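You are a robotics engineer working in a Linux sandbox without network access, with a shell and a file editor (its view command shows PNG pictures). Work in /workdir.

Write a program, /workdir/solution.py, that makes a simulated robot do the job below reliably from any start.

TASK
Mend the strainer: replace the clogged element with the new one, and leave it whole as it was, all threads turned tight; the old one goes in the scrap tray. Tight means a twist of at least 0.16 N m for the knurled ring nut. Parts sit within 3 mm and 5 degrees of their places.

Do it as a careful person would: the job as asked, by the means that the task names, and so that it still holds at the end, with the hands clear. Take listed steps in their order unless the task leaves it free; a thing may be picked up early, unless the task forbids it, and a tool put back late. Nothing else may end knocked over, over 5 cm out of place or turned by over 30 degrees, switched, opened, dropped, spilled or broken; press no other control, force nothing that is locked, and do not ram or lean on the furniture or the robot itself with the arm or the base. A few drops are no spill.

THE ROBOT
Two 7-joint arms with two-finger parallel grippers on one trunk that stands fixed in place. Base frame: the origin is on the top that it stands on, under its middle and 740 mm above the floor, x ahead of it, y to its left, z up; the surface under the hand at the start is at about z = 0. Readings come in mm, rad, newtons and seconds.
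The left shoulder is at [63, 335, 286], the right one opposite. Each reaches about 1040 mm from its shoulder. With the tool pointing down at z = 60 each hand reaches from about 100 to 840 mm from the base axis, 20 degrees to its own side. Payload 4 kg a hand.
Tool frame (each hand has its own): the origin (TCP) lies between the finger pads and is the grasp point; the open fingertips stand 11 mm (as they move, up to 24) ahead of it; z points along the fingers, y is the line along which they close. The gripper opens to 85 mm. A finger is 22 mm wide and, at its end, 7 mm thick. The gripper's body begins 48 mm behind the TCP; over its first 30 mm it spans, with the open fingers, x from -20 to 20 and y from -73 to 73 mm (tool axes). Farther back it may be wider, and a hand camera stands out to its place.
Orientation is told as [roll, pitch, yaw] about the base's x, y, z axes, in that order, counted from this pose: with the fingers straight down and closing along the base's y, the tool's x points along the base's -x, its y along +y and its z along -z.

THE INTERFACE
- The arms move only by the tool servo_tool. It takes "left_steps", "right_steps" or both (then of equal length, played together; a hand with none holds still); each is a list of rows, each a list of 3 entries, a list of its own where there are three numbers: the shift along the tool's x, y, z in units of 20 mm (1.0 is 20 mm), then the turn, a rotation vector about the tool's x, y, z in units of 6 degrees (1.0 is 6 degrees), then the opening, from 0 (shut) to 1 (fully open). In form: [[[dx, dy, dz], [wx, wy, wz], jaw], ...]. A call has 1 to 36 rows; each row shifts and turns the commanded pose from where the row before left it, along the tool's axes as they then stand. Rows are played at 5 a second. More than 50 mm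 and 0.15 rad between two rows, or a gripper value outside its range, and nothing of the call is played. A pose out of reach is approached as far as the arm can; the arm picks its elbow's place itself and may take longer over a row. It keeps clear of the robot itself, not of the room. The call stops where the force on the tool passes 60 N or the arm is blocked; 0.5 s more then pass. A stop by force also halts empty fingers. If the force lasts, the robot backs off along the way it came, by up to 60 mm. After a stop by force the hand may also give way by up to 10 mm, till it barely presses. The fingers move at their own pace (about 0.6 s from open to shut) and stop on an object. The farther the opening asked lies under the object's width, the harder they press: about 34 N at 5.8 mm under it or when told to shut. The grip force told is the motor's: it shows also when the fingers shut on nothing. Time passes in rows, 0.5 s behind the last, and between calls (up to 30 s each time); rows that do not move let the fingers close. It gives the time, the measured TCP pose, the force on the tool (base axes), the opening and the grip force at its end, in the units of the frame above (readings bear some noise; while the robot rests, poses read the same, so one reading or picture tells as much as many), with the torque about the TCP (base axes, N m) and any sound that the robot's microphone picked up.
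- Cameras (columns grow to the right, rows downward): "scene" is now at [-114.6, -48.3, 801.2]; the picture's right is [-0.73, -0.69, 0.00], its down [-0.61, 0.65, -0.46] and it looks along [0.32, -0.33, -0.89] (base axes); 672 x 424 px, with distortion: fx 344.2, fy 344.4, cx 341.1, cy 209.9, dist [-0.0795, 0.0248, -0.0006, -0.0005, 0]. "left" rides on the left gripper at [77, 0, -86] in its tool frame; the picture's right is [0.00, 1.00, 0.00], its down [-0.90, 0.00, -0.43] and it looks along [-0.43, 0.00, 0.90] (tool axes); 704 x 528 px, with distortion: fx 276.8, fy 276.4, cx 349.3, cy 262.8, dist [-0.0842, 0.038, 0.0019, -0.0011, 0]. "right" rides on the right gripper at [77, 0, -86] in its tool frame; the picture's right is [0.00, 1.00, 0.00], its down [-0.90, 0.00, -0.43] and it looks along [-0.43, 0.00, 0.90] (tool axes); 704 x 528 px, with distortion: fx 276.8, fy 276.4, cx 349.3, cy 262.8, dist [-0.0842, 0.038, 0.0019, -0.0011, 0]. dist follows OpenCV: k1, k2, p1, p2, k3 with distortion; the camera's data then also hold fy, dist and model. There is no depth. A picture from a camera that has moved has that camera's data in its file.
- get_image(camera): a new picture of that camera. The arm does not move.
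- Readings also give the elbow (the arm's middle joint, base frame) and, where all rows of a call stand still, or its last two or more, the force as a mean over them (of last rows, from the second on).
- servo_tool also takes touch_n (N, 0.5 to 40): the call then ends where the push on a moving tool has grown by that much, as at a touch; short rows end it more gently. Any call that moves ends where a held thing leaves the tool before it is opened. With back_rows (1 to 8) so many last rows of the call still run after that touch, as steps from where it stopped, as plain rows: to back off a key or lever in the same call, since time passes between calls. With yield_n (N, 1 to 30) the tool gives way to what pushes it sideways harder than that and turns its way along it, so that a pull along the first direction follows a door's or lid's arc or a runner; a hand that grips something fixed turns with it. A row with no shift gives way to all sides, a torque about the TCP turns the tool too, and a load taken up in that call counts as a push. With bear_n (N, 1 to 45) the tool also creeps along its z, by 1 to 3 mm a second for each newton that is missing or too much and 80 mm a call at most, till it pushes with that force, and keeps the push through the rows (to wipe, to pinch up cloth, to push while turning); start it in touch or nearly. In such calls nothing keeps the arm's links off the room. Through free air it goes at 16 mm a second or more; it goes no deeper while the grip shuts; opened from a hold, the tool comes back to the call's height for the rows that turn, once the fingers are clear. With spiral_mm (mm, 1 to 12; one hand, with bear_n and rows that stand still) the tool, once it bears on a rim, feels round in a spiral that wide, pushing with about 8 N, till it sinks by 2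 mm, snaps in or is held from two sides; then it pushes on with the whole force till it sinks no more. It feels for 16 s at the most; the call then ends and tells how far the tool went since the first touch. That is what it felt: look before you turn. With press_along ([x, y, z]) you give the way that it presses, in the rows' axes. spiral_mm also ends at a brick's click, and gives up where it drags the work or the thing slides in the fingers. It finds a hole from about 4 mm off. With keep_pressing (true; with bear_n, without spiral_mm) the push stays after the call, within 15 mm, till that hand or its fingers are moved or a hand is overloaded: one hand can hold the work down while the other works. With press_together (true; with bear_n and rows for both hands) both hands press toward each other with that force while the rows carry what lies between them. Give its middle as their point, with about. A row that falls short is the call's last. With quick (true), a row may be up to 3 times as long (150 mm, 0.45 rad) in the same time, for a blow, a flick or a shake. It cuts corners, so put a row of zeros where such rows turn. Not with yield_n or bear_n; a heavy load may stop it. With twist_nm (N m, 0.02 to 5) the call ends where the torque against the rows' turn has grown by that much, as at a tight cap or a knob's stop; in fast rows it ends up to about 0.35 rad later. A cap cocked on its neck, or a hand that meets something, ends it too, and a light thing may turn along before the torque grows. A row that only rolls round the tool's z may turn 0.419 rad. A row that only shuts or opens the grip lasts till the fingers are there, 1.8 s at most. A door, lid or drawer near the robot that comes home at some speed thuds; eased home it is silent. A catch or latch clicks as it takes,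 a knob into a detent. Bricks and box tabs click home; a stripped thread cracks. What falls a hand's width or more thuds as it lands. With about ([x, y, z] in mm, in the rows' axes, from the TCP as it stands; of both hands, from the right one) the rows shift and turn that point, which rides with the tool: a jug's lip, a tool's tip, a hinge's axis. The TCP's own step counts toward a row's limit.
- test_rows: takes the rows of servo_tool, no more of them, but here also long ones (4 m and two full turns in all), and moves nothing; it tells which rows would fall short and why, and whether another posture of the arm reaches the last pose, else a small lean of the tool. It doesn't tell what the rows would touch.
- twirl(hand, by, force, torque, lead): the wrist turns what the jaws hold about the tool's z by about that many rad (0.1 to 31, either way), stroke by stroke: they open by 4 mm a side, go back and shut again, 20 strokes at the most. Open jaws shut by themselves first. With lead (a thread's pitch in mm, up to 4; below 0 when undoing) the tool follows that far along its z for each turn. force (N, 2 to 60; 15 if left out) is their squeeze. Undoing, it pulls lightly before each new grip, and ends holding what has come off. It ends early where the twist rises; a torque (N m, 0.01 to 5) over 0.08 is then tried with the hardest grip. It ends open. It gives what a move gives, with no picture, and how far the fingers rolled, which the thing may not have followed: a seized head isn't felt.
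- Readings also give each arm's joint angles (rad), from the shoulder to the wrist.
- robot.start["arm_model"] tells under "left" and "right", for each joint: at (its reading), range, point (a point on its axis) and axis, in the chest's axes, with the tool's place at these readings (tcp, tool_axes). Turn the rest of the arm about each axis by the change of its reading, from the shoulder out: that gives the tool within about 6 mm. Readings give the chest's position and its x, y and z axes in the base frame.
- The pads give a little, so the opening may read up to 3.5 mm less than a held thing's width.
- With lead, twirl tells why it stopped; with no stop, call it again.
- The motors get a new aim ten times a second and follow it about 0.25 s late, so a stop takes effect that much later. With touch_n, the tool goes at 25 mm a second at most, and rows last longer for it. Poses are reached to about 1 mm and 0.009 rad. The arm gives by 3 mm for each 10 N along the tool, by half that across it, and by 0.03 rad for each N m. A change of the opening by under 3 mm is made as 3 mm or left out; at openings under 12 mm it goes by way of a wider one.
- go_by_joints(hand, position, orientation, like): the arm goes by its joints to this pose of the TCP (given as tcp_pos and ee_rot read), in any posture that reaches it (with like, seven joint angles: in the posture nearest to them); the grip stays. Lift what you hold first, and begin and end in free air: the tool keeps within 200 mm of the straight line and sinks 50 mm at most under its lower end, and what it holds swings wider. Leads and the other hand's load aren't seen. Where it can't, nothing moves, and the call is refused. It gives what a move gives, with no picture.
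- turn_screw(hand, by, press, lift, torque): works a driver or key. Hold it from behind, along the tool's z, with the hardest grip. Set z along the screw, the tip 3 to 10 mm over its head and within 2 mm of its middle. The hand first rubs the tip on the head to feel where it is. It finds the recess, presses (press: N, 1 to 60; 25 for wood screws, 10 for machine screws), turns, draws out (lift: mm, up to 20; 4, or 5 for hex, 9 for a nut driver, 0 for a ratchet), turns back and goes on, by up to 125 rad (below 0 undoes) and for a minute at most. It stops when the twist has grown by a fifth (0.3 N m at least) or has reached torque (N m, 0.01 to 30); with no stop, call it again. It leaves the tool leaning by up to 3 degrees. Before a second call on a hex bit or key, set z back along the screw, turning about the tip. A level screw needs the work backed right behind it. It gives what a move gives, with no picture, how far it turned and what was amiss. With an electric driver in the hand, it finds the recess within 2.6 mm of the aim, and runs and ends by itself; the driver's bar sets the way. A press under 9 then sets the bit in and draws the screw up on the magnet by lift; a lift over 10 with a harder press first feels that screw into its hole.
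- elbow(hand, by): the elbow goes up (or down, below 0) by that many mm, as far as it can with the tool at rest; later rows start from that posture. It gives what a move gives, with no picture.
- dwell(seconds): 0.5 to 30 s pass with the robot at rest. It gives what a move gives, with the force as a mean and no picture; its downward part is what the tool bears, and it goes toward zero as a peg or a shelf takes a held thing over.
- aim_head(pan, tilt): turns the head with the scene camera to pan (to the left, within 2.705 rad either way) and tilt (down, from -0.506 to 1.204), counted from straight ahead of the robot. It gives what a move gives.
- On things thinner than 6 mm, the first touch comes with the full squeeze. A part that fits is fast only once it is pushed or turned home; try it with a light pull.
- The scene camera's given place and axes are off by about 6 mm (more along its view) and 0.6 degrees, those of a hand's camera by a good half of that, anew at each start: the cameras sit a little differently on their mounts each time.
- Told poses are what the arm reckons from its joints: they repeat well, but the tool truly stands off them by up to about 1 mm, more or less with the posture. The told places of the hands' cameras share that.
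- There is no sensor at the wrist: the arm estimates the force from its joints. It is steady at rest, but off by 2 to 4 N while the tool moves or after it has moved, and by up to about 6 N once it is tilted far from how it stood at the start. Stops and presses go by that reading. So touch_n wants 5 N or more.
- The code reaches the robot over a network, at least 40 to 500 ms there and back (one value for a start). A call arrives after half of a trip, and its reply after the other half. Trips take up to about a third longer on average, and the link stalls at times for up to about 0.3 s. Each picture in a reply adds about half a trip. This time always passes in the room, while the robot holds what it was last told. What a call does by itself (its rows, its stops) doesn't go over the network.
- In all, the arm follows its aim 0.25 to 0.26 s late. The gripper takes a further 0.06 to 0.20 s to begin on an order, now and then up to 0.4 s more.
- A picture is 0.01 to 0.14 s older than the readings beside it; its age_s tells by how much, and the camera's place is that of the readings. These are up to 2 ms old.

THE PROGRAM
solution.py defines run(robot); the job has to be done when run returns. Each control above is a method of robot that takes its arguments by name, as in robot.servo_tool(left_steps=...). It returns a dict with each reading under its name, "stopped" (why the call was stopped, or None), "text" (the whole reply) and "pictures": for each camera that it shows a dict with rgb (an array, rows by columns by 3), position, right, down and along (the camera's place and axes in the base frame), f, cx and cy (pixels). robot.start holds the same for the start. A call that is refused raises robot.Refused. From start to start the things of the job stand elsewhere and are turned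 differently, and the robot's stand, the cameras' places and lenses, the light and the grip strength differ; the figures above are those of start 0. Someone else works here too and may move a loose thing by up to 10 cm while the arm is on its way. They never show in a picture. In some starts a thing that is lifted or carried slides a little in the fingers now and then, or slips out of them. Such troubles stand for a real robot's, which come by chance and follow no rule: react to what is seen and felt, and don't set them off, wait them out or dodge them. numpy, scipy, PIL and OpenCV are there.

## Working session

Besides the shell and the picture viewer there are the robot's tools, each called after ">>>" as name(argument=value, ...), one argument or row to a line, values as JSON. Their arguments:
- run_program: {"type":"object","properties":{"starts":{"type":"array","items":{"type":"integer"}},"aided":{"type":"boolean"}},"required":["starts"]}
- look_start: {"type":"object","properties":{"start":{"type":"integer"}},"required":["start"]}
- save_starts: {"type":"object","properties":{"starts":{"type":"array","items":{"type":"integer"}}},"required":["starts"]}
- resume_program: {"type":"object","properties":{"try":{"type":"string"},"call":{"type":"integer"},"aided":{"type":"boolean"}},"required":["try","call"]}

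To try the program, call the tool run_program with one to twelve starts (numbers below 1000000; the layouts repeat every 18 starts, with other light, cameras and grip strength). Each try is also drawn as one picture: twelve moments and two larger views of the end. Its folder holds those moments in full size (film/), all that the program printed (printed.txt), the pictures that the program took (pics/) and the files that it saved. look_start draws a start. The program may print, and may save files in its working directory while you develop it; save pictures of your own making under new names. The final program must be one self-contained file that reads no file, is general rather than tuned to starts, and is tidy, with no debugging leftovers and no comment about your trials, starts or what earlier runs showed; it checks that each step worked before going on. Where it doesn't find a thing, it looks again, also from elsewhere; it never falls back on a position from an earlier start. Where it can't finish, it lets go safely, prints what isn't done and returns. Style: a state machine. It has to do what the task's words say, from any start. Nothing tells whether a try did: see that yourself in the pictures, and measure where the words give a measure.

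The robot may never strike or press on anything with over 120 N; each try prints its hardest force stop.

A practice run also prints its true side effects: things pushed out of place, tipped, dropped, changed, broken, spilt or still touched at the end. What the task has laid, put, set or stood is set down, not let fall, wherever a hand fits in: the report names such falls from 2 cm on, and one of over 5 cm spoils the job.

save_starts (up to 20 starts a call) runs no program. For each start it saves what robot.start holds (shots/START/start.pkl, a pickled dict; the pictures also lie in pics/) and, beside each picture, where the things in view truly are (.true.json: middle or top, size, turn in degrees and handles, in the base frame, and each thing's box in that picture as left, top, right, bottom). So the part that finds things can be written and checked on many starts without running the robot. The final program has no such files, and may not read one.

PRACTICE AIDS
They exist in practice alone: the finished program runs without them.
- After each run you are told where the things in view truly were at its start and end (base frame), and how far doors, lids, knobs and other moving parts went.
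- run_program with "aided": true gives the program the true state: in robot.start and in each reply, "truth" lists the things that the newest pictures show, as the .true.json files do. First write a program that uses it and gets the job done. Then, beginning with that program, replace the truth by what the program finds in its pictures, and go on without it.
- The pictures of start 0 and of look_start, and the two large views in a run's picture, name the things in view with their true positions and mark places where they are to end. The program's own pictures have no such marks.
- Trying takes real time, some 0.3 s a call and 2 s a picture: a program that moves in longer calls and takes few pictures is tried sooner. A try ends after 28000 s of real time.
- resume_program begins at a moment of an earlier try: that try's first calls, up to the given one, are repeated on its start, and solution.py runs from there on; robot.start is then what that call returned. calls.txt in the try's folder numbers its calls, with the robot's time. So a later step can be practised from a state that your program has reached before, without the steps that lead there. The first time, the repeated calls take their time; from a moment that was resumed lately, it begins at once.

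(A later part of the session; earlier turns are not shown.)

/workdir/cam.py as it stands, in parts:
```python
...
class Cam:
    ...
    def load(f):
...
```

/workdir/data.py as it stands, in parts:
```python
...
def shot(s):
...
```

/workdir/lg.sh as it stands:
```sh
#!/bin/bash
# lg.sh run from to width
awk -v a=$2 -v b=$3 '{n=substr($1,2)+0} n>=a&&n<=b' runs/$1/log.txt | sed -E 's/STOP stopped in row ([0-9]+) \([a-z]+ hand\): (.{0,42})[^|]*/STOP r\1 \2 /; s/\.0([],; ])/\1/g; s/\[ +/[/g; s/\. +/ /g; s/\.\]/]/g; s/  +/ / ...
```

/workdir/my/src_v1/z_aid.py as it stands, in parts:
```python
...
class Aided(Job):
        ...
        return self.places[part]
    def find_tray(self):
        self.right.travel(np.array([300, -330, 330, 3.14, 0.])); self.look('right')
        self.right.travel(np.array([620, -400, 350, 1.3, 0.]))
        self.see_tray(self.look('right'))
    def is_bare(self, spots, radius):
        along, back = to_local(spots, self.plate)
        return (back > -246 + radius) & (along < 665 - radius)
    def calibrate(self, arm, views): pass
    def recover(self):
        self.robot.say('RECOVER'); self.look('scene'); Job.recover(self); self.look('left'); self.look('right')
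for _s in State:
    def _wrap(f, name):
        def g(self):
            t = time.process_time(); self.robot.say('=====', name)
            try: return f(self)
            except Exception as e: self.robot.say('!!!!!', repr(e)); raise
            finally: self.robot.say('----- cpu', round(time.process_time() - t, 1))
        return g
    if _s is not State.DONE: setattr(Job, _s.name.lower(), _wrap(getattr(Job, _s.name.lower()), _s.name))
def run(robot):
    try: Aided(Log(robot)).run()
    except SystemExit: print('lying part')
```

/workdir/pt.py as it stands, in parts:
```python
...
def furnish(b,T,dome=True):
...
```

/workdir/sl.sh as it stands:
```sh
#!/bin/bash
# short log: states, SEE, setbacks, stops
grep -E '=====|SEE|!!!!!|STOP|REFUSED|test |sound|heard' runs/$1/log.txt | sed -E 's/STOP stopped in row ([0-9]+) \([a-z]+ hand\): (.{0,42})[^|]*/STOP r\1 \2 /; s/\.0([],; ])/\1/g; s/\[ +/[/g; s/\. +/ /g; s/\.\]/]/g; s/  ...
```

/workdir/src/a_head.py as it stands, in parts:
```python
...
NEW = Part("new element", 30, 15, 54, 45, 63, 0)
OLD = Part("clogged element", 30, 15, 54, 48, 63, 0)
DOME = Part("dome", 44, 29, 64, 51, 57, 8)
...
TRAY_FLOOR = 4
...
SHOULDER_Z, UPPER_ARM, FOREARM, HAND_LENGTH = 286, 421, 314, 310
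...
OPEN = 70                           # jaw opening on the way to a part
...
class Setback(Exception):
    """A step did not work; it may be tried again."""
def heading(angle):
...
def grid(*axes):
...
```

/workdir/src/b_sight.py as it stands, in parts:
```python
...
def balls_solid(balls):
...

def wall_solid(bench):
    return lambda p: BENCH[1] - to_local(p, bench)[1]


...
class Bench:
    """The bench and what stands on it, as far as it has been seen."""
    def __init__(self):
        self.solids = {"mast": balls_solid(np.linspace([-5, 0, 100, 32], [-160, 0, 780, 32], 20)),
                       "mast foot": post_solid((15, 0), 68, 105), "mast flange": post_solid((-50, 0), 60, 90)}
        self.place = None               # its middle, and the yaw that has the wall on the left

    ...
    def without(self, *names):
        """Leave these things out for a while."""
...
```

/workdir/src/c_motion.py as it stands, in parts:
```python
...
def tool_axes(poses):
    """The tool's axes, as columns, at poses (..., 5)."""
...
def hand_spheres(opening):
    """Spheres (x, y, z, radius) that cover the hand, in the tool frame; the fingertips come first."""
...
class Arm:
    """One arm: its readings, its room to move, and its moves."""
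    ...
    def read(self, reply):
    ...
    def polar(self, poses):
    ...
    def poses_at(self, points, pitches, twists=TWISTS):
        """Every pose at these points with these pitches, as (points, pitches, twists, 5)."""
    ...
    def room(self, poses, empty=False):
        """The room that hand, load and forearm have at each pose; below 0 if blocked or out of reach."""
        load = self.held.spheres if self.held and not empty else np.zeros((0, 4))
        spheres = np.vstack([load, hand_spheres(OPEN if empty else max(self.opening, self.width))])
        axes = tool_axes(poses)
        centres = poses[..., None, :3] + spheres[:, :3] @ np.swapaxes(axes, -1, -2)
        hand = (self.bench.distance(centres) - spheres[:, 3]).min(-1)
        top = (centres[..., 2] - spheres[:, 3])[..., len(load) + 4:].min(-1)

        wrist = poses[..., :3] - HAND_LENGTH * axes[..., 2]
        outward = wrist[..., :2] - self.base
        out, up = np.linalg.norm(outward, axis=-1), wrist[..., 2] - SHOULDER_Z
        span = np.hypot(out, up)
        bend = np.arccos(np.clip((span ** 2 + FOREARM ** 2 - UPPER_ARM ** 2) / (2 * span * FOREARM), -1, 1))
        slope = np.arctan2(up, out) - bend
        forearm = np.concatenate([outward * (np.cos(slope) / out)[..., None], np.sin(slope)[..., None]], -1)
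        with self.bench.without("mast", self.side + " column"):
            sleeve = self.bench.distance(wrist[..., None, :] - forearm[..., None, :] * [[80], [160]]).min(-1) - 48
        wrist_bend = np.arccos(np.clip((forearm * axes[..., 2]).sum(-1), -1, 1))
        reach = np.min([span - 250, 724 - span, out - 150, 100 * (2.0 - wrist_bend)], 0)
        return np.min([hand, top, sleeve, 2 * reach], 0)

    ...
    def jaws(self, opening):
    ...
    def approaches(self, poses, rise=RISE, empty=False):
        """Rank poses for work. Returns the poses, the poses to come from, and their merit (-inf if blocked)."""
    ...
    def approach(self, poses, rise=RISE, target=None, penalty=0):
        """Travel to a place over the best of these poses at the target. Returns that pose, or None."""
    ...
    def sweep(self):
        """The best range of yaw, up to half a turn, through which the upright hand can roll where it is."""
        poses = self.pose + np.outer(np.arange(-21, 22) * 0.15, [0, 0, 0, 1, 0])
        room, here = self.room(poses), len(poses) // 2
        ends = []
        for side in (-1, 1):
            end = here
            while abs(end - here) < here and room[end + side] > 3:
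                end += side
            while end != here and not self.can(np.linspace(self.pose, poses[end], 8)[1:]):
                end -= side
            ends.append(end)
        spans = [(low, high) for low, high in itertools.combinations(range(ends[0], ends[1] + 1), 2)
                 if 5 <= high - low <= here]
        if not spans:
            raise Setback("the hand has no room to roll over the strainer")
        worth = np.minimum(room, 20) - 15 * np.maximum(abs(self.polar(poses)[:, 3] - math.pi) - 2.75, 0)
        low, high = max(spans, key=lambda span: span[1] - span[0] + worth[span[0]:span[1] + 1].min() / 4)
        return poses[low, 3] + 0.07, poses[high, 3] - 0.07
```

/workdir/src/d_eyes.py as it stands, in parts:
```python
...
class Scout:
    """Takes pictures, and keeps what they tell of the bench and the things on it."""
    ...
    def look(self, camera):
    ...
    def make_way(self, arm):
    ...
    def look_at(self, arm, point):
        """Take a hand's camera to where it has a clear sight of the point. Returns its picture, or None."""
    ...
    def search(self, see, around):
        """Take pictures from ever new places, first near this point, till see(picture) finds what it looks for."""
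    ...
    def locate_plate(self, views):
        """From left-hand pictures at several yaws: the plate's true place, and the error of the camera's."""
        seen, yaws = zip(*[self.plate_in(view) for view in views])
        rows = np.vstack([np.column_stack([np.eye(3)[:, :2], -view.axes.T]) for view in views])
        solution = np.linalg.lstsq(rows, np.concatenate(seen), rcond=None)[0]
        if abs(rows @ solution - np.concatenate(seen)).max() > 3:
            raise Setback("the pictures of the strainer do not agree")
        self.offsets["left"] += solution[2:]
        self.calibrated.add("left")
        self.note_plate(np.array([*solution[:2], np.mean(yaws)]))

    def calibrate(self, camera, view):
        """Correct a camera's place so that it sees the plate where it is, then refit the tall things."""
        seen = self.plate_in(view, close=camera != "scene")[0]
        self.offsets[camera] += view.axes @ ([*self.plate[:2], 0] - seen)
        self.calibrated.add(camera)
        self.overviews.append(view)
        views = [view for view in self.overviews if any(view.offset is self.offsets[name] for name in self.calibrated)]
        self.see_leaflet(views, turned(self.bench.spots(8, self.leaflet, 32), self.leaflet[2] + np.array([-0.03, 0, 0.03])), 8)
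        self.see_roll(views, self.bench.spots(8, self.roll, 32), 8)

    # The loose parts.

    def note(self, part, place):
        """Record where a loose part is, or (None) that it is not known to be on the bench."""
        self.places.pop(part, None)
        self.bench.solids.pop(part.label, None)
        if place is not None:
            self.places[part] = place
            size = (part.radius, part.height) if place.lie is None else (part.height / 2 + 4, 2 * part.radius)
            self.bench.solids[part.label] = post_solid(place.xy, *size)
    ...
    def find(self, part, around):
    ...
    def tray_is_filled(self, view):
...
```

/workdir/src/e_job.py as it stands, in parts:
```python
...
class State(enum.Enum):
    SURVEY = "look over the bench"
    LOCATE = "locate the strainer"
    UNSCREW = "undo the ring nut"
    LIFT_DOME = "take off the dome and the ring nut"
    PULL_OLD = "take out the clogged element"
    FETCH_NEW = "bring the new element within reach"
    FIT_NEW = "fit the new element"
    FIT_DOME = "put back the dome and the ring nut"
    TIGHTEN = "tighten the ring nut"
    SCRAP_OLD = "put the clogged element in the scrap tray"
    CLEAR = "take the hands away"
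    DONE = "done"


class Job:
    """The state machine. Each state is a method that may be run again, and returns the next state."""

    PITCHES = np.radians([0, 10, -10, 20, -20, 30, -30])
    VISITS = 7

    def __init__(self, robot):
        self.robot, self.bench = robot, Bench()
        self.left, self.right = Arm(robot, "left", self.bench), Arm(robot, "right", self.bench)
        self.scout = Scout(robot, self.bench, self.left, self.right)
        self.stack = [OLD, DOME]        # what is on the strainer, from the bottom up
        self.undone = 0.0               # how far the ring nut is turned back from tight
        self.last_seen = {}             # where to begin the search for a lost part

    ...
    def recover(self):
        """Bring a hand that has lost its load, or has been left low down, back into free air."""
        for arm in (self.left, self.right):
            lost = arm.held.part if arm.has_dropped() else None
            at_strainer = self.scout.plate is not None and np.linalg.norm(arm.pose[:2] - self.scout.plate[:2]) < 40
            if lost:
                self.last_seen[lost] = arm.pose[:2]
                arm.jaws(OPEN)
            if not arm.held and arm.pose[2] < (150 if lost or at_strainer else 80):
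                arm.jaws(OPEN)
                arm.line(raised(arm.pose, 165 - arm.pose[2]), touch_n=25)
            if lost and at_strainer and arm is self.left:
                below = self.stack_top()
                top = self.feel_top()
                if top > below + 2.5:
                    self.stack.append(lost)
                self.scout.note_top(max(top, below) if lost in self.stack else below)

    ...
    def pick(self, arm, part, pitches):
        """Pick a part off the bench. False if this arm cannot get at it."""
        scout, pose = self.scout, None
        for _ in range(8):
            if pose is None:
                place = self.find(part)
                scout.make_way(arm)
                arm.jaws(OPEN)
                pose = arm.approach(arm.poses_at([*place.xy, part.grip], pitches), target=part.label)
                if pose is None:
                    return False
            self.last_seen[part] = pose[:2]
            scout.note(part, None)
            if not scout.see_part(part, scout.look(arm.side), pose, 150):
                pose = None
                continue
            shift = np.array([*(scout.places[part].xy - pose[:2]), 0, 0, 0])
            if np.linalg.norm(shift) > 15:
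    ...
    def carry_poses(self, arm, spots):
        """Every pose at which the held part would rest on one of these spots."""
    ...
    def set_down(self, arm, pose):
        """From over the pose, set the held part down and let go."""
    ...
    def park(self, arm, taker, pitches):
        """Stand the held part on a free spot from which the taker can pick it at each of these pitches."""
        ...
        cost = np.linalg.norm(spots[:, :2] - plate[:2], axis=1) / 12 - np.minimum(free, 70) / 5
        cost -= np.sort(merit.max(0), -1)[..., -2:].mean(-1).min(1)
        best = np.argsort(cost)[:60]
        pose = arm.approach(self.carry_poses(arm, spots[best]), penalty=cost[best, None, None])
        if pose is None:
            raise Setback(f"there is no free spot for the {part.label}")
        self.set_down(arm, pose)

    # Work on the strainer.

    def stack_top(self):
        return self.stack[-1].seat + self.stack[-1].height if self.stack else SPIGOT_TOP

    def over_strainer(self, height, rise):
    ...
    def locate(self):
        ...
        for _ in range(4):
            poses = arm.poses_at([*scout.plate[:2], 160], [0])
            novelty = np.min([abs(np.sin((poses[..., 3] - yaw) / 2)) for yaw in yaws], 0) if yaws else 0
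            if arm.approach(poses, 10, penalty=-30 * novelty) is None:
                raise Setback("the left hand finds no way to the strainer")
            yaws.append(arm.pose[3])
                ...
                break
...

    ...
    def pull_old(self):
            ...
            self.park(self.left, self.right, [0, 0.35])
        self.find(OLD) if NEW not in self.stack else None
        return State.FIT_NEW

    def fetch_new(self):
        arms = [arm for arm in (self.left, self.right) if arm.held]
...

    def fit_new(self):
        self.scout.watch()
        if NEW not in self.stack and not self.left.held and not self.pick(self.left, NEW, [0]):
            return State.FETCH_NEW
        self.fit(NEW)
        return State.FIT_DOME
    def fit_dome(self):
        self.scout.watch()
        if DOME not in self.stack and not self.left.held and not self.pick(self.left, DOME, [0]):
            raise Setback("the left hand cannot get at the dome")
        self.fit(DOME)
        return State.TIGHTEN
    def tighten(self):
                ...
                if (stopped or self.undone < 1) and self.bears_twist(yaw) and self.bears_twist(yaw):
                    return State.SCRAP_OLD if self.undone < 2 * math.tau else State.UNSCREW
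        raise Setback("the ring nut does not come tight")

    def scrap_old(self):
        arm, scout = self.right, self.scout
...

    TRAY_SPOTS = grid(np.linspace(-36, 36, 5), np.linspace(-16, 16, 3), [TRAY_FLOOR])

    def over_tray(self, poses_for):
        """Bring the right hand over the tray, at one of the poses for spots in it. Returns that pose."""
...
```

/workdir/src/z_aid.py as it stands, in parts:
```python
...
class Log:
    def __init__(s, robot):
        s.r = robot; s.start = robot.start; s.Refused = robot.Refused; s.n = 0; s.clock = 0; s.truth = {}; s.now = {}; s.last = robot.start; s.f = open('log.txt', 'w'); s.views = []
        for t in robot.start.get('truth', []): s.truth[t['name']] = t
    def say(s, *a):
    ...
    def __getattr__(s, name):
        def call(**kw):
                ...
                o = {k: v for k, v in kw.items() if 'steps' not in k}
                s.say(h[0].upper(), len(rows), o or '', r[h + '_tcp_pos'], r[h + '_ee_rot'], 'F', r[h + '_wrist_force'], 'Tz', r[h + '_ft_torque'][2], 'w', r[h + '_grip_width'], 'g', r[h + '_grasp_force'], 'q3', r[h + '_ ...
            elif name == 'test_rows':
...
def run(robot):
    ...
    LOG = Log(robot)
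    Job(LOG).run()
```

```bash
cd /workdir && python - <<'E'
def sub(p,a,b,n=1):
    s=open(p).read(); assert s.count(a)>=1,(p,a); open(p,'w').write(s.replace(a,b))
B,C,D,J,Z='src/b_sight.py','src/c_motion.py','src/d_eyes.py','src/e_job.py','src/z_aid.py'
sub(B,'''def wall_solid(bench):''','''def rod_solid(start, end, radius):
    along = np.subtract(end, start)

    def distance(points):
        share = np.clip((points - start) @ along / (along @ along), 0, 1)
        return np.linalg.norm(points - start - share[..., None] * along, axis=-1) - radius
    return distance


def wall_solid(bench):''')
sub(B,'balls_solid(np.linspace([-5, 0, 100, 32], [-160, 0, 780, 32], 20))','rod_solid((-5, 0, 100), (-160, 0, 780), 30)')
sub(C,'''        """The room that hand, load and forearm have at each pose; below 0 if blocked or out of reach."""
''','''        """The room that hand, load and forearm have at each pose; below 0 if blocked or out of reach."""
        if poses.size > 20000:
            lots = np.array_split(poses.reshape(-1, 5), poses.size // 10000)
            return np.concatenate([self.room(lot, empty) for lot in lots]).reshape(poses.shape[:-1])
''')
sub(C,'''        room, here = self.room(poses), len(poses) // 2
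''','''        room, here, twists = self.room(poses), len(poses) // 2, self.polar(poses)[:, 3]
        room[(twists < self.TWISTS[0]) | (twists > self.TWISTS[-1])] = 0
''')
sub(C,'''        worth = np.minimum(room, 20) - 15 * np.maximum(abs(self.polar(poses)[:, 3] - math.pi) - 2.75, 0)
''','''        worth = np.minimum(room, 20) - 15 * np.maximum(abs(twists - math.pi) - 2.4, 0)
''')
sub(D,'''        solution = np.linalg.lstsq(rows, np.concatenate(seen), rcond=None)[0]
        if abs(rows @ solution - np.concatenate(seen)).max() > 3:
''','''        solution = np.linalg.lstsq(rows, np.concatenate(seen), rcond=None)[0]
        if (abs((rows @ solution).reshape(-1, 3) - seen) > [2.5, 2.5, 5]).any():
''')
sub(J,'''            poses = arm.poses_at([*scout.plate[:2], 160], [0])
            novelty = np.min([abs(np.sin((poses[..., 3] - yaw) / 2)) for yaw in yaws], 0) if yaws else 0
            if arm.approach(poses, 10, penalty=-30 * novelty) is None:
''','''            offsets = grid([-25, 0, 25], [-25, 0, 25], [0])
            poses = arm.poses_at(offsets + [*scout.plate[:2], 160], [0])
            novelty = np.min([abs(np.sin((poses[..., 3] - yaw) / 2)) for yaw in yaws], 0) if yaws else 0
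            if arm.approach(poses, 10, penalty=np.linalg.norm(offsets, axis=1)[:, None, None] / 4 - 30 * novelty) is None:
''')
sub(J,'''    FETCH_NEW = "bring the new element within reach"
''','')
s=open(J).read()
a=s.index('    def fetch_new(self):'); b=s.index('    def fit_new(self):')
s=s[:a]+s[b:]
s=s.replace('''        if NEW not in self.stack and not self.left.held and not self.pick(self.left, NEW, [0]):
            return State.FETCH_NEW
''','''        if NEW not in self.stack:
            self.take(self.left, NEW, [0])
''')
s=s.replace('''        if DOME not in self.stack and not self.left.held and not self.pick(self.left, DOME, [0]):
            raise Setback("the left hand cannot get at the dome")
''','''        if DOME not in self.stack:
            self.take(self.left, DOME, [0])
''')
s=s.replace('''        self.find(OLD) if NEW not in self.stack else None
''','''        self.find(OLD)
''')
s=s.replace('''    # Work on the strainer.
''','''    def take(self, taker, part, pitches):
        """Get the part into the taker's hand at one of these pitches, if need be by way of a better spot."""
        for _ in range(4):
            for arm in self.arms:
                if arm.held and not (arm is taker and arm.held.pitch in pitches):
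                    self.park(arm, taker, pitches)
            if taker.held or self.pick(taker, part, pitches):
                return
            if not any(self.pick(arm, part, self.PITCHES) for arm in sorted(self.arms, key=lambda arm: arm is taker)):
                break
        raise Setback(f"neither hand can get at the {part.label}")

    # Work on the strainer.
''')
s=s.replace('''        self.scout = Scout(robot''','''        self.arms = self.left, self.right
        self.scout = Scout(robot''')
s=s.replace('for arm in (self.left, self.right):','for arm in self.arms:')
s=s.replace('''        scout, pose = self.scout, None
        for _ in range(8):
''','''        scout, pose = self.scout, None
        for _ in range(8):
''')
a=s.index('    def scrap_old(self):'); b=s.index('    def over_tray(')
s=s[:a]+'''    def find_tray(self):
        arm, scout = self.right, self.scout
        scout.ready(arm)
        behind_leaflet = scout.leaflet[:2] + 300 * heading(scout.leaflet[2])
        if scout.tray is None and not scout.search(scout.see_tray, behind_leaflet):
            raise Setback("the scrap tray is nowhere to be seen")
        self.tray_pitch = self.over_tray(lambda spots: arm.poses_at(spots + [0, 0, OLD.grip], self.PITCHES))[4]
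        return State.CLEAR if scout.tray_is_filled(scout.look("right")) else State.SCRAP_OLD

    def scrap_old(self):
        arm, scout = self.right, self.scout
        if not any(arm.held for arm in self.arms) and OLD not in scout.places and self.find_tray() is State.CLEAR:
            return State.CLEAR
        self.take(arm, OLD, [self.tray_pitch])
        self.set_down(arm, self.over_tray(lambda spots: self.carry_poses(arm, spots)))
        arm.jaws(OPEN)
        if not scout.tray_is_filled(scout.look("right")):
            scout.note(OLD, None)
            raise Setback("the clogged element is not in the tray")
        return State.CLEAR

'''+s[b:]
s=s.replace('''    VISITS = 7
''','''    TRAY_SPOTS = grid(np.linspace(-36, 36, 5), np.linspace(-16, 16, 3), [TRAY_FLOOR])
    VISITS = 7
''')
s=s.replace('''    SCRAP_OLD = ''','''    FIND_TRAY = "find the scrap tray"
    SCRAP_OLD = ''')
s=s.replace('return State.SCRAP_OLD if self.undone <','return State.FIND_TRAY if self.undone <')
s=s.replace('''        self.last_seen = {} ''','''        self.tray_pitch = 0.0           # the lean at which the right hand reaches into the tray
        self.last_seen = {} ''')
s=s.replace('''                place = self.find(part)
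                scout.make_way(arm)
''','''                place = self.find(part)
                if not arm.reaches(...): return False
''') if 0 else s
s=s.replace('''                place = self.find(part)
                scout.make_way(arm)
                arm.jaws(OPEN)
                pose = arm.approach(arm.poses_at([*place.xy, part.grip], pitches), target=part.label)
''','''                poses = arm.poses_at([*self.find(part).xy, part.grip], pitches)
                with self.bench.without(part.label):
                    if arm.approaches(poses, empty=True)[2].max() == -np.inf:
                        return False
                scout.ready(arm)
                arm.jaws(OPEN)
                pose = arm.approach(poses, target=part.label)
''')
open(J,'w').write(s)
sub(D,'''    # The loose parts.
''','''    def ready(self, arm):
        """Give an arm room to work, and have its camera calibrated."""
        self.make_way(arm)
        if arm.side not in self.calibrated:
            view = self.look_at(arm, self.plate * [1, 1, 0])
            if view is None:
                raise Setback(f"the {arm.side} hand's camera gets no sight of the strainer")
            self.calibrate(arm.side, view)

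    # The loose parts.
''')
sub(Z,'''                s.say(h[0].upper(), len(rows)''','''                gap = ''
                if s.job:
                    arm = getattr(s.job, h); el = np.array(r[h + '_elbow']); ax = Rotation.from_euler("xyz", r[h + '_ee_rot']).as_matrix() * [-1, 1, -1]
                    wr = np.array(r[h + '_tcp_pos']) - HAND_LENGTH * ax[:, 2]
                    P = np.vstack([np.linspace([*arm.base, SHOULDER_Z], el, 9), np.linspace(el, wr, 9)])
                    g = {k: f(P).min() - 48 for k, f in s.job.bench.solids.items() if k in ('leaflet', 'roll', 'wall')}
                    gap = ' '.join(f'NEAR {k} {v:.0f}' for k, v in g.items() if v < 30)
                s.say(h[0].upper() + gap, len(rows)''')
sub(Z,"s.r = robot;","s.job = None; s.r = robot;")
sub(Z,"    Job(LOG).run()","    LOG.job = Job(LOG); LOG.job.run()\n    import resource; LOG.say('SEE memory MB', resource.getrusage(resource.RUSAGE_SELF).ru_maxrss // 1024)")
E
sed -i 's/|sound|heard/|sound|heard|NEAR/' sl.sh; ./build.sh z_aid.py
```

```text
1332 solution.py
```

>>> run_program(
  starts=[17,11,6,7],
  aided=true,
)

```text
start 17: the program ran to its end; ended at 153 s after 99 calls; force stops 0; side effects: none; picture: runs/020_start17/film.png
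truly, at the start (base frame, mm): clear strainer dome middle [62.0, -221.0, 89.0], turned -45.0 degrees; knurled ring nut middle [62.0, -221.0, 57.0], turned -45.0 degrees; clogged element middle [62.0, -221.0, 90.0], turned -45.0 degrees; scrap top [628.0, -405.0, 4.0], turned 37.0 degrees; shop paper roll middle [402.0, -617.0, 115.0], turned 49.0 degrees; strainer leaflet middle [354.0, -245.0, 133.0], turned -37.0 degrees; scrap tray middle [628.0, -405.0, 15.0], turned 37.0 degrees
truly, at the end (base frame, mm): new element middle [169.0, -436.0, 27.0], turned 125.0 degrees; clear strainer dome middle [62.0, -221.0, 89.0], turned -45.0 degrees; knurled ring nut middle [62.0, -221.0, 57.0], turned -45.0 degrees; clogged element middle [62.0, -221.0, 90.0], turned -45.0 degrees
Setback while trying to undo the ring nut: the hand has no room to roll over the strainer.
Setback while trying to undo the ring nut: the hand has no room to roll over the strainer.
Setback while trying to undo the ring nut: the hand has no room to roll over the strainer.
Setback while trying to undo the ring nut: the hand has no room to roll over the strainer.
Setback while trying to undo the ring nut: the hand has no room to roll over the strainer.
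Setback while trying to undo the ring nut: the hand has no room to roll over the strainer.
Setback while trying to undo the ring nut: the hand has no room to roll over the strainer.
Not done: undo the ring nut; take off the dome and the ring nut; take out the clogged element; fit the new element; put back the dome and the ring nut; tighten the ring nut; find the scrap tray; put the clogged element in the scrap tray.

start 11: the program ran to its end; ended at 737 s after 439 calls; force stops 0; side effects: none; picture: runs/020_start11/film.png
truly, at the start (base frame, mm): new element middle [229.0, -333.0, 27.0], turned 158.0 degrees; clear strainer dome middle [98.0, -185.0, 89.0], turned -45.0 degrees; knurled ring nut middle [98.0, -185.0, 57.0], turned -45.0 degrees; clogged element middle [98.0, -185.0, 90.0], turned -45.0 degrees; scrap top [704.0, -241.0, 4.0], turned 59.0 degrees; shop paper roll middle [437.0, -581.0, 115.0], turned 49.0 degrees; strainer leaflet middle [410.0, -82.0, 133.0], turned -39.0 degrees; scrap tray middle [704.0, -241.0, 15.0], turned 59.0 degrees
truly, at the end (base frame, mm): new element middle [98.0, -185.0, 90.0], turned 148.0 degrees; clear strainer dome middle [97.0, -186.0, 89.0], turned -45.0 degrees; knurled ring nut middle [98.0, -185.0, 57.0], turned -24.0 degrees; strainer leaflet middle [410.0, -82.0, 133.0], turned -39.0 degrees
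The strainer is mended, and the clogged element is in the scrap tray.

start 6: the program ran to its end; ended at 821 s after 409 calls; force stops 0; side effects: none; picture: runs/020_start6/film.png
truly, at the start (base frame, mm): new element middle [393.0, -430.0, 27.0], turned 164.0 degrees; clear strainer dome middle [133.0, -221.0, 89.0], turned -45.0 degrees; knurled ring nut middle [133.0, -221.0, 57.0], turned -45.0 degrees; clogged element middle [133.0, -221.0, 90.0], turned -45.0 degrees; scrap top [678.0, -371.0, 4.0], turned 65.0 degrees; shop paper roll middle [473.0, -616.0, 115.0], turned 49.0 degrees; strainer leaflet middle [396.0, -86.0, 133.0], turned -63.0 degrees; scrap tray middle [678.0, -371.0, 15.0], turned 65.0 degrees
truly, at the end (base frame, mm): new element middle [133.0, -221.0, 90.0], turned -143.0 degrees; clear strainer dome middle [133.0, -221.0, 89.0], turned -73.0 degrees; knurled ring nut middle [133.0, -221.0, 57.0], turned 149.0 degrees; clogged element middle [677.0, -370.0, 31.0], turned -107.0 degrees; scrap top [678.0, -371.0, 4.0], turned 65.0 degrees; strainer leaflet middle [396.0, -86.0, 133.0], turned -63.0 degrees
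The strainer is mended, and the clogged element is in the scrap tray.

start 7: the program ran to its end; ended at 671 s after 375 calls; force stops 0; side effects: none; picture: runs/020_start7/film.png
truly, at the start (base frame, mm): new element middle [349.0, -245.0, 27.0], turned 20.0 degrees; clear strainer dome middle [168.0, -185.0, 89.0], turned -45.0 degrees; knurled ring nut middle [168.0, -185.0, 57.0], turned -45.0 degrees; clogged element middle [168.0, -185.0, 90.0], turned -45.0 degrees; scrap top [820.0, -388.0, 4.0], turned 51.0 degrees; shop paper roll middle [508.0, -581.0, 115.0], turned 49.0 degrees; strainer leaflet middle [545.0, -184.0, 133.0], turned -40.0 degrees
truly, at the end (base frame, mm): new element middle [168.0, -186.0, 90.0], turned 5.0 degrees; clear strainer dome middle [168.0, -185.0, 89.0], turned -50.0 degrees; knurled ring nut middle [168.0, -185.0, 57.0], turned 32.0 degrees; clogged element middle [808.0, -403.0, 31.0], turned 57.0 degrees
Setback while trying to take off the dome and the ring nut: the dome has left the left hand.
The strainer is mended, and the clogged element is in the scrap tray.
```

```bash
cd /workdir && ./sl.sh 020_start17 330 | sed -n '9,40p' | cut -c1-330 | awk '!/test/ || ++n<=9'; ./lg.sh 020_start17 24 48 170 | grep -v test | head -22; grep -h -E 'memory|NEAR' runs/020*/log.txt | cut -c1-100 | head -20
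```

```text
#14 [37] ===== LOCATE
#27 [63] SEE calibrate None [0.7, 0.82, 0.79, 0.78, 0.7, 0.81, 0.73] plate [60.6 -220.5] err [-1.4 0.5] yaw 0.5 leaf [351.1 -246.6] err [-2.9 -1.6] yaw -0.8 roll [397.7 -619.2] err [-4.3 -2.2] yaw -49 [-7.3 5.2 -3.8]
#27 [63] SEE see_part new element False [0.03] 
#27 [63] SEE see_part new element True [0.93] [169.1 -434.2] err [0.1 1.8] lie None
#27 [63] ===== UNSCREW
#37 [80] !!!!! Setback('the hand has no room to roll over the strainer')
#37 [80] ===== UNSCREW
#47 [91] !!!!! Setback('the hand has no room to roll over the strainer')
#47 [91] ===== UNSCREW
#57 [102] !!!!! Setback('the hand has no room to roll over the strainer')
#57 [102] ===== UNSCREW
#67 [114] !!!!! Setback('the hand has no room to roll over the strainer')
#67 [114] ===== UNSCREW
#77 [125] !!!!! Setback('the hand has no room to roll over the strainer')
#77 [125] ===== UNSCREW
#87 [136] !!!!! Setback('the hand has no room to roll over the strainer')
#87 [136] ===== UNSCREW
#97 [148] !!!!! Setback('the hand has no room to roll over the strainer')
#99 [153] SEE memory MB 212
#24 [61] pic left | cle [62 -221 89] y-45 t0; knu [62 -221 57] y-45 t0; clo [62 -221 90] y-45 t0
#26 [63] L 4 [86, -206, 169.7] [0, 0, -2.255] F [-1.5, 1, -0.5] Tz -0.07 w 85.1 g 0 q3 0.435 | 
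#27 [63] pic left | new [169 -436 27] y125 t0; cle [62 -221 89] y-45 t0; knu [62 -221 57] y-45 t0; clo [62 -221 90] y-45 t0
#27 [63] SEE calibrate None [0.7, 0.82, 0.79, 0.78, 0.7, 0.81, 0.73] plate [60.6 -220.5] err [-1.4 0.5] yaw 0.5 leaf [351.1 -246.6] err [-2.9 -1.6] yaw -0.8 roll [397.7 -
#27 [63] SEE see_part new element False [0.03] 
#27 [63] SEE see_part new element True [0.93] [169.1 -434.2] err [0.1 1.8] lie None
#27 [63] ----- cpu 5.1
#27 [63] ===== UNSCREW
#28 [69] L 1 [86, -205.8, 169.7] [0, 0, -2.253] F [-1.6, 1.1, -0.6] Tz -0.09 w 70.3 g 0.1 q3 0.435 | 
#30 [71] L 1 [61.4, -220.7, 158.2] [0.002, 0.002, -2.306] F [-0.4, 1.3, 0.9] Tz -0.09 w 70.3 g 0.1 q3 0.414 | 
#31 [72] L 1 [61.4, -220.8, 158.4] [0.002, 0.002, -2.307] F [-0.5, 1.5, 0.9] Tz -0.1 w 70.3 g 0.1 q3 0.414 | 
#32 [76] L 16 {'touch_n': 12} [60.7, -220.7, 78.3] [0.002, 0.002, -2.307] F [0.1, 0.8, 1.6] Tz -0.02 w 70.3 g 0.1 q3 0.377 | 
#35 [77] L 1 [60.7, -220.8, 78.7] [0.002, 0.002, -2.307] F [0.1, 0.8, 1.6] Tz -0.01 w 70.3 g 0.1 q3 0.377 | 
#36 [78] L 2 [60.7, -220.8, 78.6] [0.002, 0.002, -2.307] F [0.1, 0.7, 1.5] Tz -0.02 w 70.3 g 0 q3 0.377 | 
#37 [80] L 6 [61, -220.6, 158.5] [0.002, 0, -2.299] F [2, 1.1, -1.8] Tz 0 w 70.3 g 0 q3 0.431 | 
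#37 [80] !!!!! Setback('the hand has no room to roll over the strainer')
#37 [80] ----- cpu 0.1
#37 [80] ===== UNSCREW
#38 [81] L 1 [61, -220.6, 158.1] [0.002, 0, -2.299] F [1.9, 1, -1.5] Tz 0.02 w 70.3 g 0.1 q3 0.431 | 
#40 [82] L 1 [61, -220.6, 158.2] [0.002, 0, -2.299] F [1.8, 1, -1.4] Tz 0.02 w 70.3 g 0.1 q3 0.431 | 
#41 [83] L 1 [61, -220.6, 158.1] [0.002, 0, -2.299] F [1.9, 1, -1.4] Tz 0.01 w 70.3 g 0 q3 0.431 | 
#42 [87] L 16 {'touch_n': 12} [60.4, -220.4, 78.1] [0, 0, -2.308] F [0.9, 0, 1.5] Tz -0.04 w 70.3 g 0 q3 0.389 | 
#439 [736] SEE memory MB 234
#99 [153] SEE memory MB 212
#409 [821] SEE memory MB 232
#375 [671] SEE memory MB 228
```

```bash
cd /workdir && cat > t_sw.py <<'E'
from pt import *
for s in map(int,sys.argv[1:]):
    st=shot(s)[0]; j=Job.__new__(Job); b=Bench(); r=types.SimpleNamespace(start=st); A=Arm(r,'left',b); R=Arm(r,'right',b)
    T={**L[s%18],'_plate':L[s%18]['knurled ring nut']}; P=furnish(b,T); del b.solids['strainer']; A.opening=70; A.width=70
    tw=np.arange(0.25,6.1,0.25); poses=A.poses_at([*P[:2],78.5],[0],tw)[0,0]
    print(s,'base',R.base); print('twist',' '.join(f'{t:4.1f}' for t in tw)); print('all  ',' '.join(f'{t:4.0f}' for t in A.room(poses)))
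    sp=hand_spheres(70); c=poses[...,None,:3]+sp[:,:3]@np.swapaxes(tool_axes(poses),-1,-2)
    for k,f in b.solids.items():
        d=f(c)-sp[:,3]
        if d.min()<15: print(f'{k[:5]:5}',' '.join(f'{t:4.0f}' for t in d.min(-1))); print('  sph',' '.join(f'{t:4.0f}' for t in d.argmin(-1)))
E
python t_sw.py 17 11 10 8; grep -n "def sweep" -A22 my/src_v1/c*.py | head -40; grep -n "column" my/src_v1/*.py | head
```

```text
17 base [  59.9 -330.1]
twist  0.2  0.5  0.8  1.0  1.2  1.5  1.8  2.0  2.2  2.5  2.8  3.0  3.2  3.5  3.8  4.0  4.2  4.5  4.8  5.0  5.2  5.5  5.8  6.0
all     11   11   10   -0   -7  -11   -9   -5  -14  -20  -38  -54  -53  -37  -20  -14   -4   -9  -11   -7    0   10   11   11
right   11   11   10   -0   -7  -11   -9   -5  -14  -20  -38  -54  -53  -37  -20  -14   -4   -9  -11   -7    0   10   11   11
  sph   12   12    6    6    6    6    6   16   16   16   14   14   14   14   15   15   15    7    7    7    7    7   12   12
barbs   14   14   14   14   14   14   14   14   14   14   14   14   14   14   14   14   14   14   14   14   14   14   14   14
  sph    0    0    0    0    0    0    0    0    0    0    0    0    0    0    0    0    0    0    0    0    0    0    0    0
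11 base [  60. -330.]
twist  0.2  0.5  0.8  1.0  1.2  1.5  1.8  2.0  2.2  2.5  2.8  3.0  3.2  3.5  3.8  4.0  4.2  4.5  4.8  5.0  5.2  5.5  5.8  6.0
all     14   14   14   14   14   14   14   14    9   -7  -15  -12    1   14   14   14   14   14   14   14   14   14   14   14
right   52   46   37   32   30   32   32   24    9   -7  -15  -12    1   19   27   35   30   30   34   42   51   52   52   52
  sph   12    6    6    6    6    6   16   16   14   14   14   14   14   14   15    7    7    7    7    7    7   12   12   12
barbs   14   14   14   14   14   14   14   14   14   14   14   14   14   14   14   14   14   14   14   14   14   14   14   14
  sph    0    0    0    0    0    0    0    0    0    0    0    0    0    0    0    0    0    0    0    0    0    0    0    0
10 base [  60.1 -330.2]
twist  0.2  0.5  0.8  1.0  1.2  1.5  1.8  2.0  2.2  2.5  2.8  3.0  3.2  3.5  3.8  4.0  4.2  4.5  4.8  5.0  5.2  5.5  5.8  6.0
all     14   14   14   14   14   14   14   14   14   14   14   14   14   14   14   14   14   14   14   14   14   14   14   14
barbs   14   14   14   14   14   14   14   14   14   14   14   14   14   14   14   14   14   14   14   14   14   14   14   14
  sph    0    0    0    0    0    0    0    0    0    0    0    0    0    0    0    0    0    0    0    0    0    0    0    0
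8 base [  59.9 -330.1]
twist  0.2  0.5  0.8  1.0  1.2  1.5  1.8  2.0  2.2  2.5  2.8  3.0  3.2  3.5  3.8  4.0  4.2  4.5  4.8  5.0  5.2  5.5  5.8  6.0
all     14   14   14   14   14   14   14   11   11   14   14   14   14   14   14   14   14   14   14   12   10   12   14   14
mast    38   38   38   39   32   22   14   11   11   15   23   33   44   54   54   50   38   27   18   12   10   12   18   27
  sph   14   14   14   14    5    5    5    5    5    5    5    5    5    8    8    4    4    4    4    4    4    4    4    4
barbs   14   14   14   14   14   14   14   14   14   14   14   14   14   14   14   14   14   14   14   14   14   14   14   14
  sph    0    0    0    0    0    0    0    0    0    0    0    0    0    0    0    0    0    0    0    0    0    0    0    0
291:    def sweep(self, point):
292-        """The widest range of yaw, up to half a turn, through which the upright hand can roll at this point."""
293-        poses = self.poses_at(point, [0], np.arange(-0.45, 6.75, 0.15))[0, 0]
294-        over = lambda pose: list(np.linspace(self.pose, [*self.pose[:3], *pose[3:]], 4)[1:])
295-        twists = self.polar(poses)[:, 3]
296-        worth = np.minimum(self.room(poses), 20) - 15 * np.maximum(abs(twists - math.pi) - 2.75, 0)
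297-        worth[self.room(poses) < 3] = -np.inf
298-        spans = [(low, high) for low, high in itertools.combinations(range(len(poses)), 2) if 4 <= high - low <= 22]
299-        for _ in range(30):
300-            low, high = max(spans, key=lambda s: s[1] - s[0] + worth[s[0]:s[1] + 1].min() / 4)
301-            if worth[low:high + 1].min() == -np.inf:
302-                break
303-            swing = np.linspace(poses[low], poses[high], 7)
304-            if self.can([*over(swing[3]), *swing[3:], *swing[-2::-1], *swing[1:4]]):
305-                return poses[low, 3] + 0.07, poses[high, 3] - 0.07
306-            ends = [end for end in (low, high) if not self.can([*over(swing[3]), swing[3], poses[end]])]
307-            worth[ends or [low, high]] = -np.inf
308-        raise Setback("the hand has no room to roll over the strainer")
my/src_v1/c_motion.py:45:    """The tool's axes, as columns, at poses (..., 5)."""
my/src_v1/c_motion.py:76:        bench.posts[side + " column"] = (*self.base, 50, 345)
my/src_v1/c_motion.py:92:    # Poses counted round the arm's own column: radius, bearing, height, twist, pitch.
my/src_v1/d_job.py:135:        spots = np.column_stack([spots, np.full(len(spots), part.grip)])
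```

```bash
cd /workdir && ls -d runs/*start17; grep test runs/015_start17/log.txt | cut -c1-210 | head -12; python - <<'E'
import pickle,numpy as np
st=pickle.load(open('shots/17/start.pkl','rb'))
print(st['arm_model']['left']['range'])
E
grep -n -E "^(2[6-9]|3[0-2]) " runs/020_start17/calls.txt
```

```text
runs/010_start17
runs/011_start17
runs/015_start17
runs/019_start17
runs/020_start17
#12 [21] test left hand would fall short: row 27 (row 27: the arm would meet the other arm; short by 3.0 mm and 0.0 rad; no clear posture reaches the last pose from here; it does with the tool turned by [-0.122
#30 [46] test left hand would fall short: row 1, 2, 3, 4, 5, 6, 7, 8, 9, 10, 11, 12 (row 1: the arm would meet the other arm; short by 0.0 mm and 1.449 rad; another posture of the arm reaches the last pose)
#31 [46] test left hand would fall short: row 1, 2, 3, 4, 5 (row 1: the arm would meet the other arm; short by 0.0 mm and 1.449 rad; another posture of the arm reaches the last pose)
#32 [46] test left hand would fall short: row 1, 2, 3, 4, 5 (row 1: the arm would meet the other arm; short by 0.0 mm and 1.449 rad; another posture of the arm reaches the last pose)
#33 [46] test left hand would fall short: row 3, 4, 5, 6, 7, 8, 9, 10 (row 3: the arm would meet the other arm; short by 0.0 mm and 0.052 rad; another posture of the arm reaches the last pose)
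#34 [46] test left hand would fall short: row 3, 4 (row 3: the arm would meet the other arm; short by 0.0 mm and 0.052 rad; another posture of the arm reaches the last pose)
#35 [46] test left hand would fall short: row 3, 4, 5 (row 3: the arm would meet the other arm; short by 0.0 mm and 0.052 rad; another posture of the arm reaches the last pose)
#36 [46] test left hand would fall short: row 1, 2, 3, 4, 5, 6, 7, 8, 9, 10, 11, 12, 13 (row 1: the arm would meet the other arm; short by 0.0 mm and 1.449 rad; another posture of the arm reaches the last pose)
#37 [46] test left hand would fall short: row 1, 2, 3, 4, 5 (row 1: the arm would meet the other arm; short by 0.0 mm and 1.449 rad; another posture of the arm reaches the last pose)
#38 [46] test left hand would fall short: row 1, 2, 3, 4, 5 (row 1: the arm would meet the other arm; short by 0.0 mm and 1.449 rad; another posture of the arm reaches the last pose)
#39 [46] test left hand would fall short: row 3, 4, 5, 6, 7, 8, 9, 10 (row 3: the arm would meet the other arm; short by 0.0 mm and 0.052 rad; another posture of the arm reaches the last pose)
#40 [46] test left hand would fall short: row 3, 4 (row 3: the arm would meet the other arm; short by 0.0 mm and 0.052 rad; another posture of the arm reaches the last pose)
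[[-3.05433, 3.05433], [-2.19911, 2.19911], [-3.05433, 3.05433], [0.03491, 2.53073], [-3.05433, 3.05433], [-2.04204, 2.04204], [-3.05433, 3.05433]]
26:26 63.2 s servo_tool
27:27 63.4 s get_image
28:28 69.2 s servo_tool
29:29 69.5 s test_rows
30:30 70.6 s servo_tool
31:31 71.5 s servo_tool
32:32 75.6 s servo_tool
```

```bash
cd /workdir && cat > solution.py <<'E'
import numpy as np, math
def run(robot):
    u=math.radians(6)
    for op in (70,):
      for sgn in (1,-1):
        r=robot.test_rows(left_steps=[[[0,0,0],[0,0,sgn*0.1/u],op/85]]*30); print(op,sgn,r['text'][:420])
    def roll(d):
        r=robot.servo_tool(left_steps=[[[0,0,0],[0,0,-d/2/u],70/85]]*2)
        print(r['left_tcp_pos'],r['left_ee_rot'],r['left_wrist_force'],r['left_joint angles'],r['left_elbow'],r['stopped'])
        return r['stopped']
    for i in range(9):
        if roll(0.25): break
    for i in range(16):
        if roll(-0.25): break
E
```

```text
(no output)
```

>>> resume_program(
  try="020_start17",
  call=32,
)

```text
start 17: the program ran to its end; ended at 101 s after 27 calls; force stops 0; side effects: none; picture: runs/021_start17/film.png
truly, at the start (base frame, mm): clear strainer dome middle [62.0, -221.0, 89.0], turned -45.0 degrees; knurled ring nut middle [62.0, -221.0, 57.0], turned -45.0 degrees; clogged element middle [62.0, -221.0, 90.0], turned -45.0 degrees; scrap top [628.0, -405.0, 4.0], turned 37.0 degrees; shop paper roll middle [402.0, -617.0, 115.0], turned 49.0 degrees; strainer leaflet middle [354.0, -245.0, 133.0], turned -37.0 degrees; scrap tray middle [628.0, -405.0, 15.0], turned 37.0 degrees
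truly, at the end (base frame, mm): knurled ring nut middle [62.0, -221.0, 57.0], turned -45.0 degrees; scrap top [628.0, -405.0, 4.0], turned 37.0 degrees; strainer leaflet middle [354.0, -245.0, 133.0], turned -37.0 degrees
-0.469, 0.976, -3.058] [-23.9, 26.1, 565.1] None
[60.7, -221.1, 78.3] [-0.002, -0.005, -1.299] [0.4, -0.6, -0.6] [1.861, 0.838, 0.527, 1.449, -0.469, 0.976, -3.058] [-23.9, 26.1, 565.1] None
[60.7, -221.1, 78.3] [-0.002, -0.005, -1.299] [0.5, -0.4, -0.5] [1.861, 0.838, 0.527, 1.449, -0.469, 0.976, -3.058] [-23.9, 26.1, 565.1] None
[60.2, -220.5, 78.2] [0.004, 0.001, -1.548] [-0.4, 0.9, -0.3] [1.866, 0.843, 0.534, 1.44, -0.469, 0.99, -2.812] [-26.2, 25.0, 562.7] None
[61.0, -220.9, 78.5] [0.002, -0.002, -1.796] [-0.3, 1.8, 0.0] [1.829, 0.829, 0.469, 1.442, -0.415, 0.969, -2.601] [-13.9, 25.9, 568.2] None
[61.1, -220.5, 78.9] [0.002, 0.0, -2.042] [0.0, 0.2, 0.0] [1.794, 0.819, 0.407, 1.44, -0.36, 0.956, -2.395] [-3.0, 27.0, 570.9] None
[60.8, -221.4, 78.9] [0.001, 0.002, -2.294] [0.5, 1.8, -1.3] [1.759, 0.813, 0.34, 1.435, -0.302, 0.946, -2.189] [8.1, 27.1, 573.9] None
[61.4, -221.1, 78.4] [0.0, 0.002, -2.545] [0.6, 0.9, 0.3] [1.721, 0.806, 0.276, 1.433, -0.244, 0.935, -1.979] [20.2, 28.1, 576.1] None
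[61.2, -221.0, 78.2] [0.0, 0.002, -2.552] [0.3, 0.7, 0.3] [1.721, 0.806, 0.274, 1.435, -0.243, 0.935, -1.974] [20.2, 28.1, 576.1] None
[61.2, -221.0, 78.3] [0.0, 0.002, -2.552] [0.4, 0.6, 0.2] [1.721, 0.806, 0.274, 1.435, -0.243, 0.935, -1.974] [20.2, 28.1, 576.1] None
[61.2, -221.0, 78.2] [0.0, 0.002, -2.552] [0.4, 0.6, 0.1] [1.721, 0.806, 0.274, 1.435, -0.243, 0.935, -1.974] [20.2, 28.1, 576.1] None
[61.2, -221.0, 78.2] [0.0, 0.002, -2.552] [0.4, 0.7, 0.2] [1.721, 0.806, 0.274, 1.435, -0.243, 0.935, -1.974] [20.2, 28.1, 576.1] None
[61.2, -221.0, 78.2] [0.0, 0.002, -2.552] [0.3, 0.7, 0.3] [1.721, 0.806, 0.274, 1.435, -0.243, 0.935, -1.974] [20.2, 28.1, 576.1] None
[61.2, -221.0, 78.2] [0.0, 0.002, -2.552] [0.3, 0.6, 0.2] [1.721, 0.806, 0.274, 1.435, -0.243, 0.935, -1.974] [20.2, 28.1, 576.1] None
[61.2, -221.0, 78.2] [0.0, 0.002, -2.552] [0.3, 0.6, 0.1] [1.721, 0.806, 0.274, 1.435, -0.243, 0.935, -1.974] [20.2, 28.1, 576.1] None
[61.2, -221.0, 78.2] [0.0, 0.002, -2.552] [0.3, 0.6, 0.1] [1.721, 0.806, 0.274, 1.435, -0.243, 0.935, -1.974] [20.2, 28.1, 576.1] None
[61.2, -221.0, 78.2] [0.0, 0.002, -2.552] [0.3, 0.7, 0.1] [1.721, 0.806, 0.274, 1.435, -0.243, 0.935, -1.974] [20.2, 28.1, 576.1] None
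[61.2, -221.0, 78.2] [0.0, 0.002, -2.552] [0.3, 0.7, 0.1] [1.721, 0.806, 0.274, 1.435, -0.243, 0.935, -1.974] [20.2, 28.1, 576.1] None
[61.2, -221.0, 78.2] [0.0, 0.002, -2.552] [0.4, 0.6, 0.1] [1.721, 0.806, 0.274, 1.435, -0.243, 0.935, -1.974] [20.2, 28.1, 576.1] None
```

```bash
cd /workdir && head -12 runs/021_start17/printed.txt | cut -c1-480
```

```text
70 1 left hand would fall short: row 4, 5, 6, 7, 8, 9, 10, 11, 12, 13, 14, 15, 16, 17, 18, 19, 20, 21, 22, 23, 24, 25, 26, 27, 28, 29, 30 (row 4: the arm would meet the robot's body; short by 0.0 mm and 0.105 rad; no clear posture reaches the last pose from here; it does with the tool turned by [-0.14, -0.209, 0.0] rad about the base axes)
70 -1 left hand would fall short: row 11, 12, 13, 14, 15, 16, 17, 18, 19, 20, 21, 22, 23, 24, 25, 26, 27, 28, 29, 30 (row 11: the arm would meet the robot's body; short by 0.0 mm and 0.087 rad; no clear posture reaches the last pose from here; it does with the tool turned by [-0.192, -0.175, 0.0] rad about the base axes)
[60.1, -221.2, 78.6] [0.002, -0.002, -2.054] [-0.1, 0.6, 0.3] [1.822, 0.827, 0.456, 1.44, -0.403, 0.965, -2.353] [-12.0, 27.0, 569.2] None
[60.4, -221.3, 78.7] [0.004, -0.002, -1.801] [-0.4, 0.9, -0.3] [1.857, 0.838, 0.52, 1.442, -0.457, 0.981, -2.567] [-23.0, 26.0, 565.0] None
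[60.1, -220.8, 78.1] [0.003, 0.0, -1.555] [0.6, 0.6, 1.5] [1.864, 0.841, 0.529, 1.442, -0.464, 0.984, -2.808] [-25.1, 26.0, 564.1] None
[60.4, -221.4, 78.4] [-0.002, -0.007, -1.305] [0.3, -0.4, -0.6] [1.859, 0.838, 0.525, 1.449, -0.469, 0.976, -3.053] [-24.0, 26.9, 564.9] None
[60.6, -221.1, 78.1] [-0.002, -0.005, -1.299] [0.5, -0.5, -0.5] [1.861, 0.838, 0.527, 1.449, -0.469, 0.976, -3.058] [-23.9, 26.1, 565.1] None
[60.8, -221.1, 78.3] [-0.002, -0.005, -1.299] [0.6, -0.4, -0.5] [1.861, 0.838, 0.527, 1.449, -0.469, 0.976, -3.058] [-23.9, 26.1, 565.1] None
[60.7, -221.1, 78.3] [-0.002, -0.005, -1.299] [0.6, -0.6, -0.6] [1.861, 0.838, 0.527, 1.449, -0.469, 0.976, -3.058] [-23.9, 26.1, 565.1] None
[60.7, -221.1, 78.3] [-0.002, -0.005, -1.299] [0.4, -0.6, -0.6] [1.861, 0.838, 0.527, 1.449, -0.469, 0.976, -3.058] [-23.9, 26.1, 565.1] None
[60.7, -221.1, 78.3] [-0.002, -0.005, -1.299] [0.5, -0.4, -0.5] [1.861, 0.838, 0.527, 1.449, -0.469, 0.976, -3.058] [-23.9, 26.1, 565.1] None
[60.2, -220.5, 78.2] [0.004, 0.001, -1.548] [-0.4, 0.9, -0.3] [1.866, 0.843, 0.534, 1.44, -0.469, 0.99, -2.812] [-26.2, 25.0, 562.7] None
```

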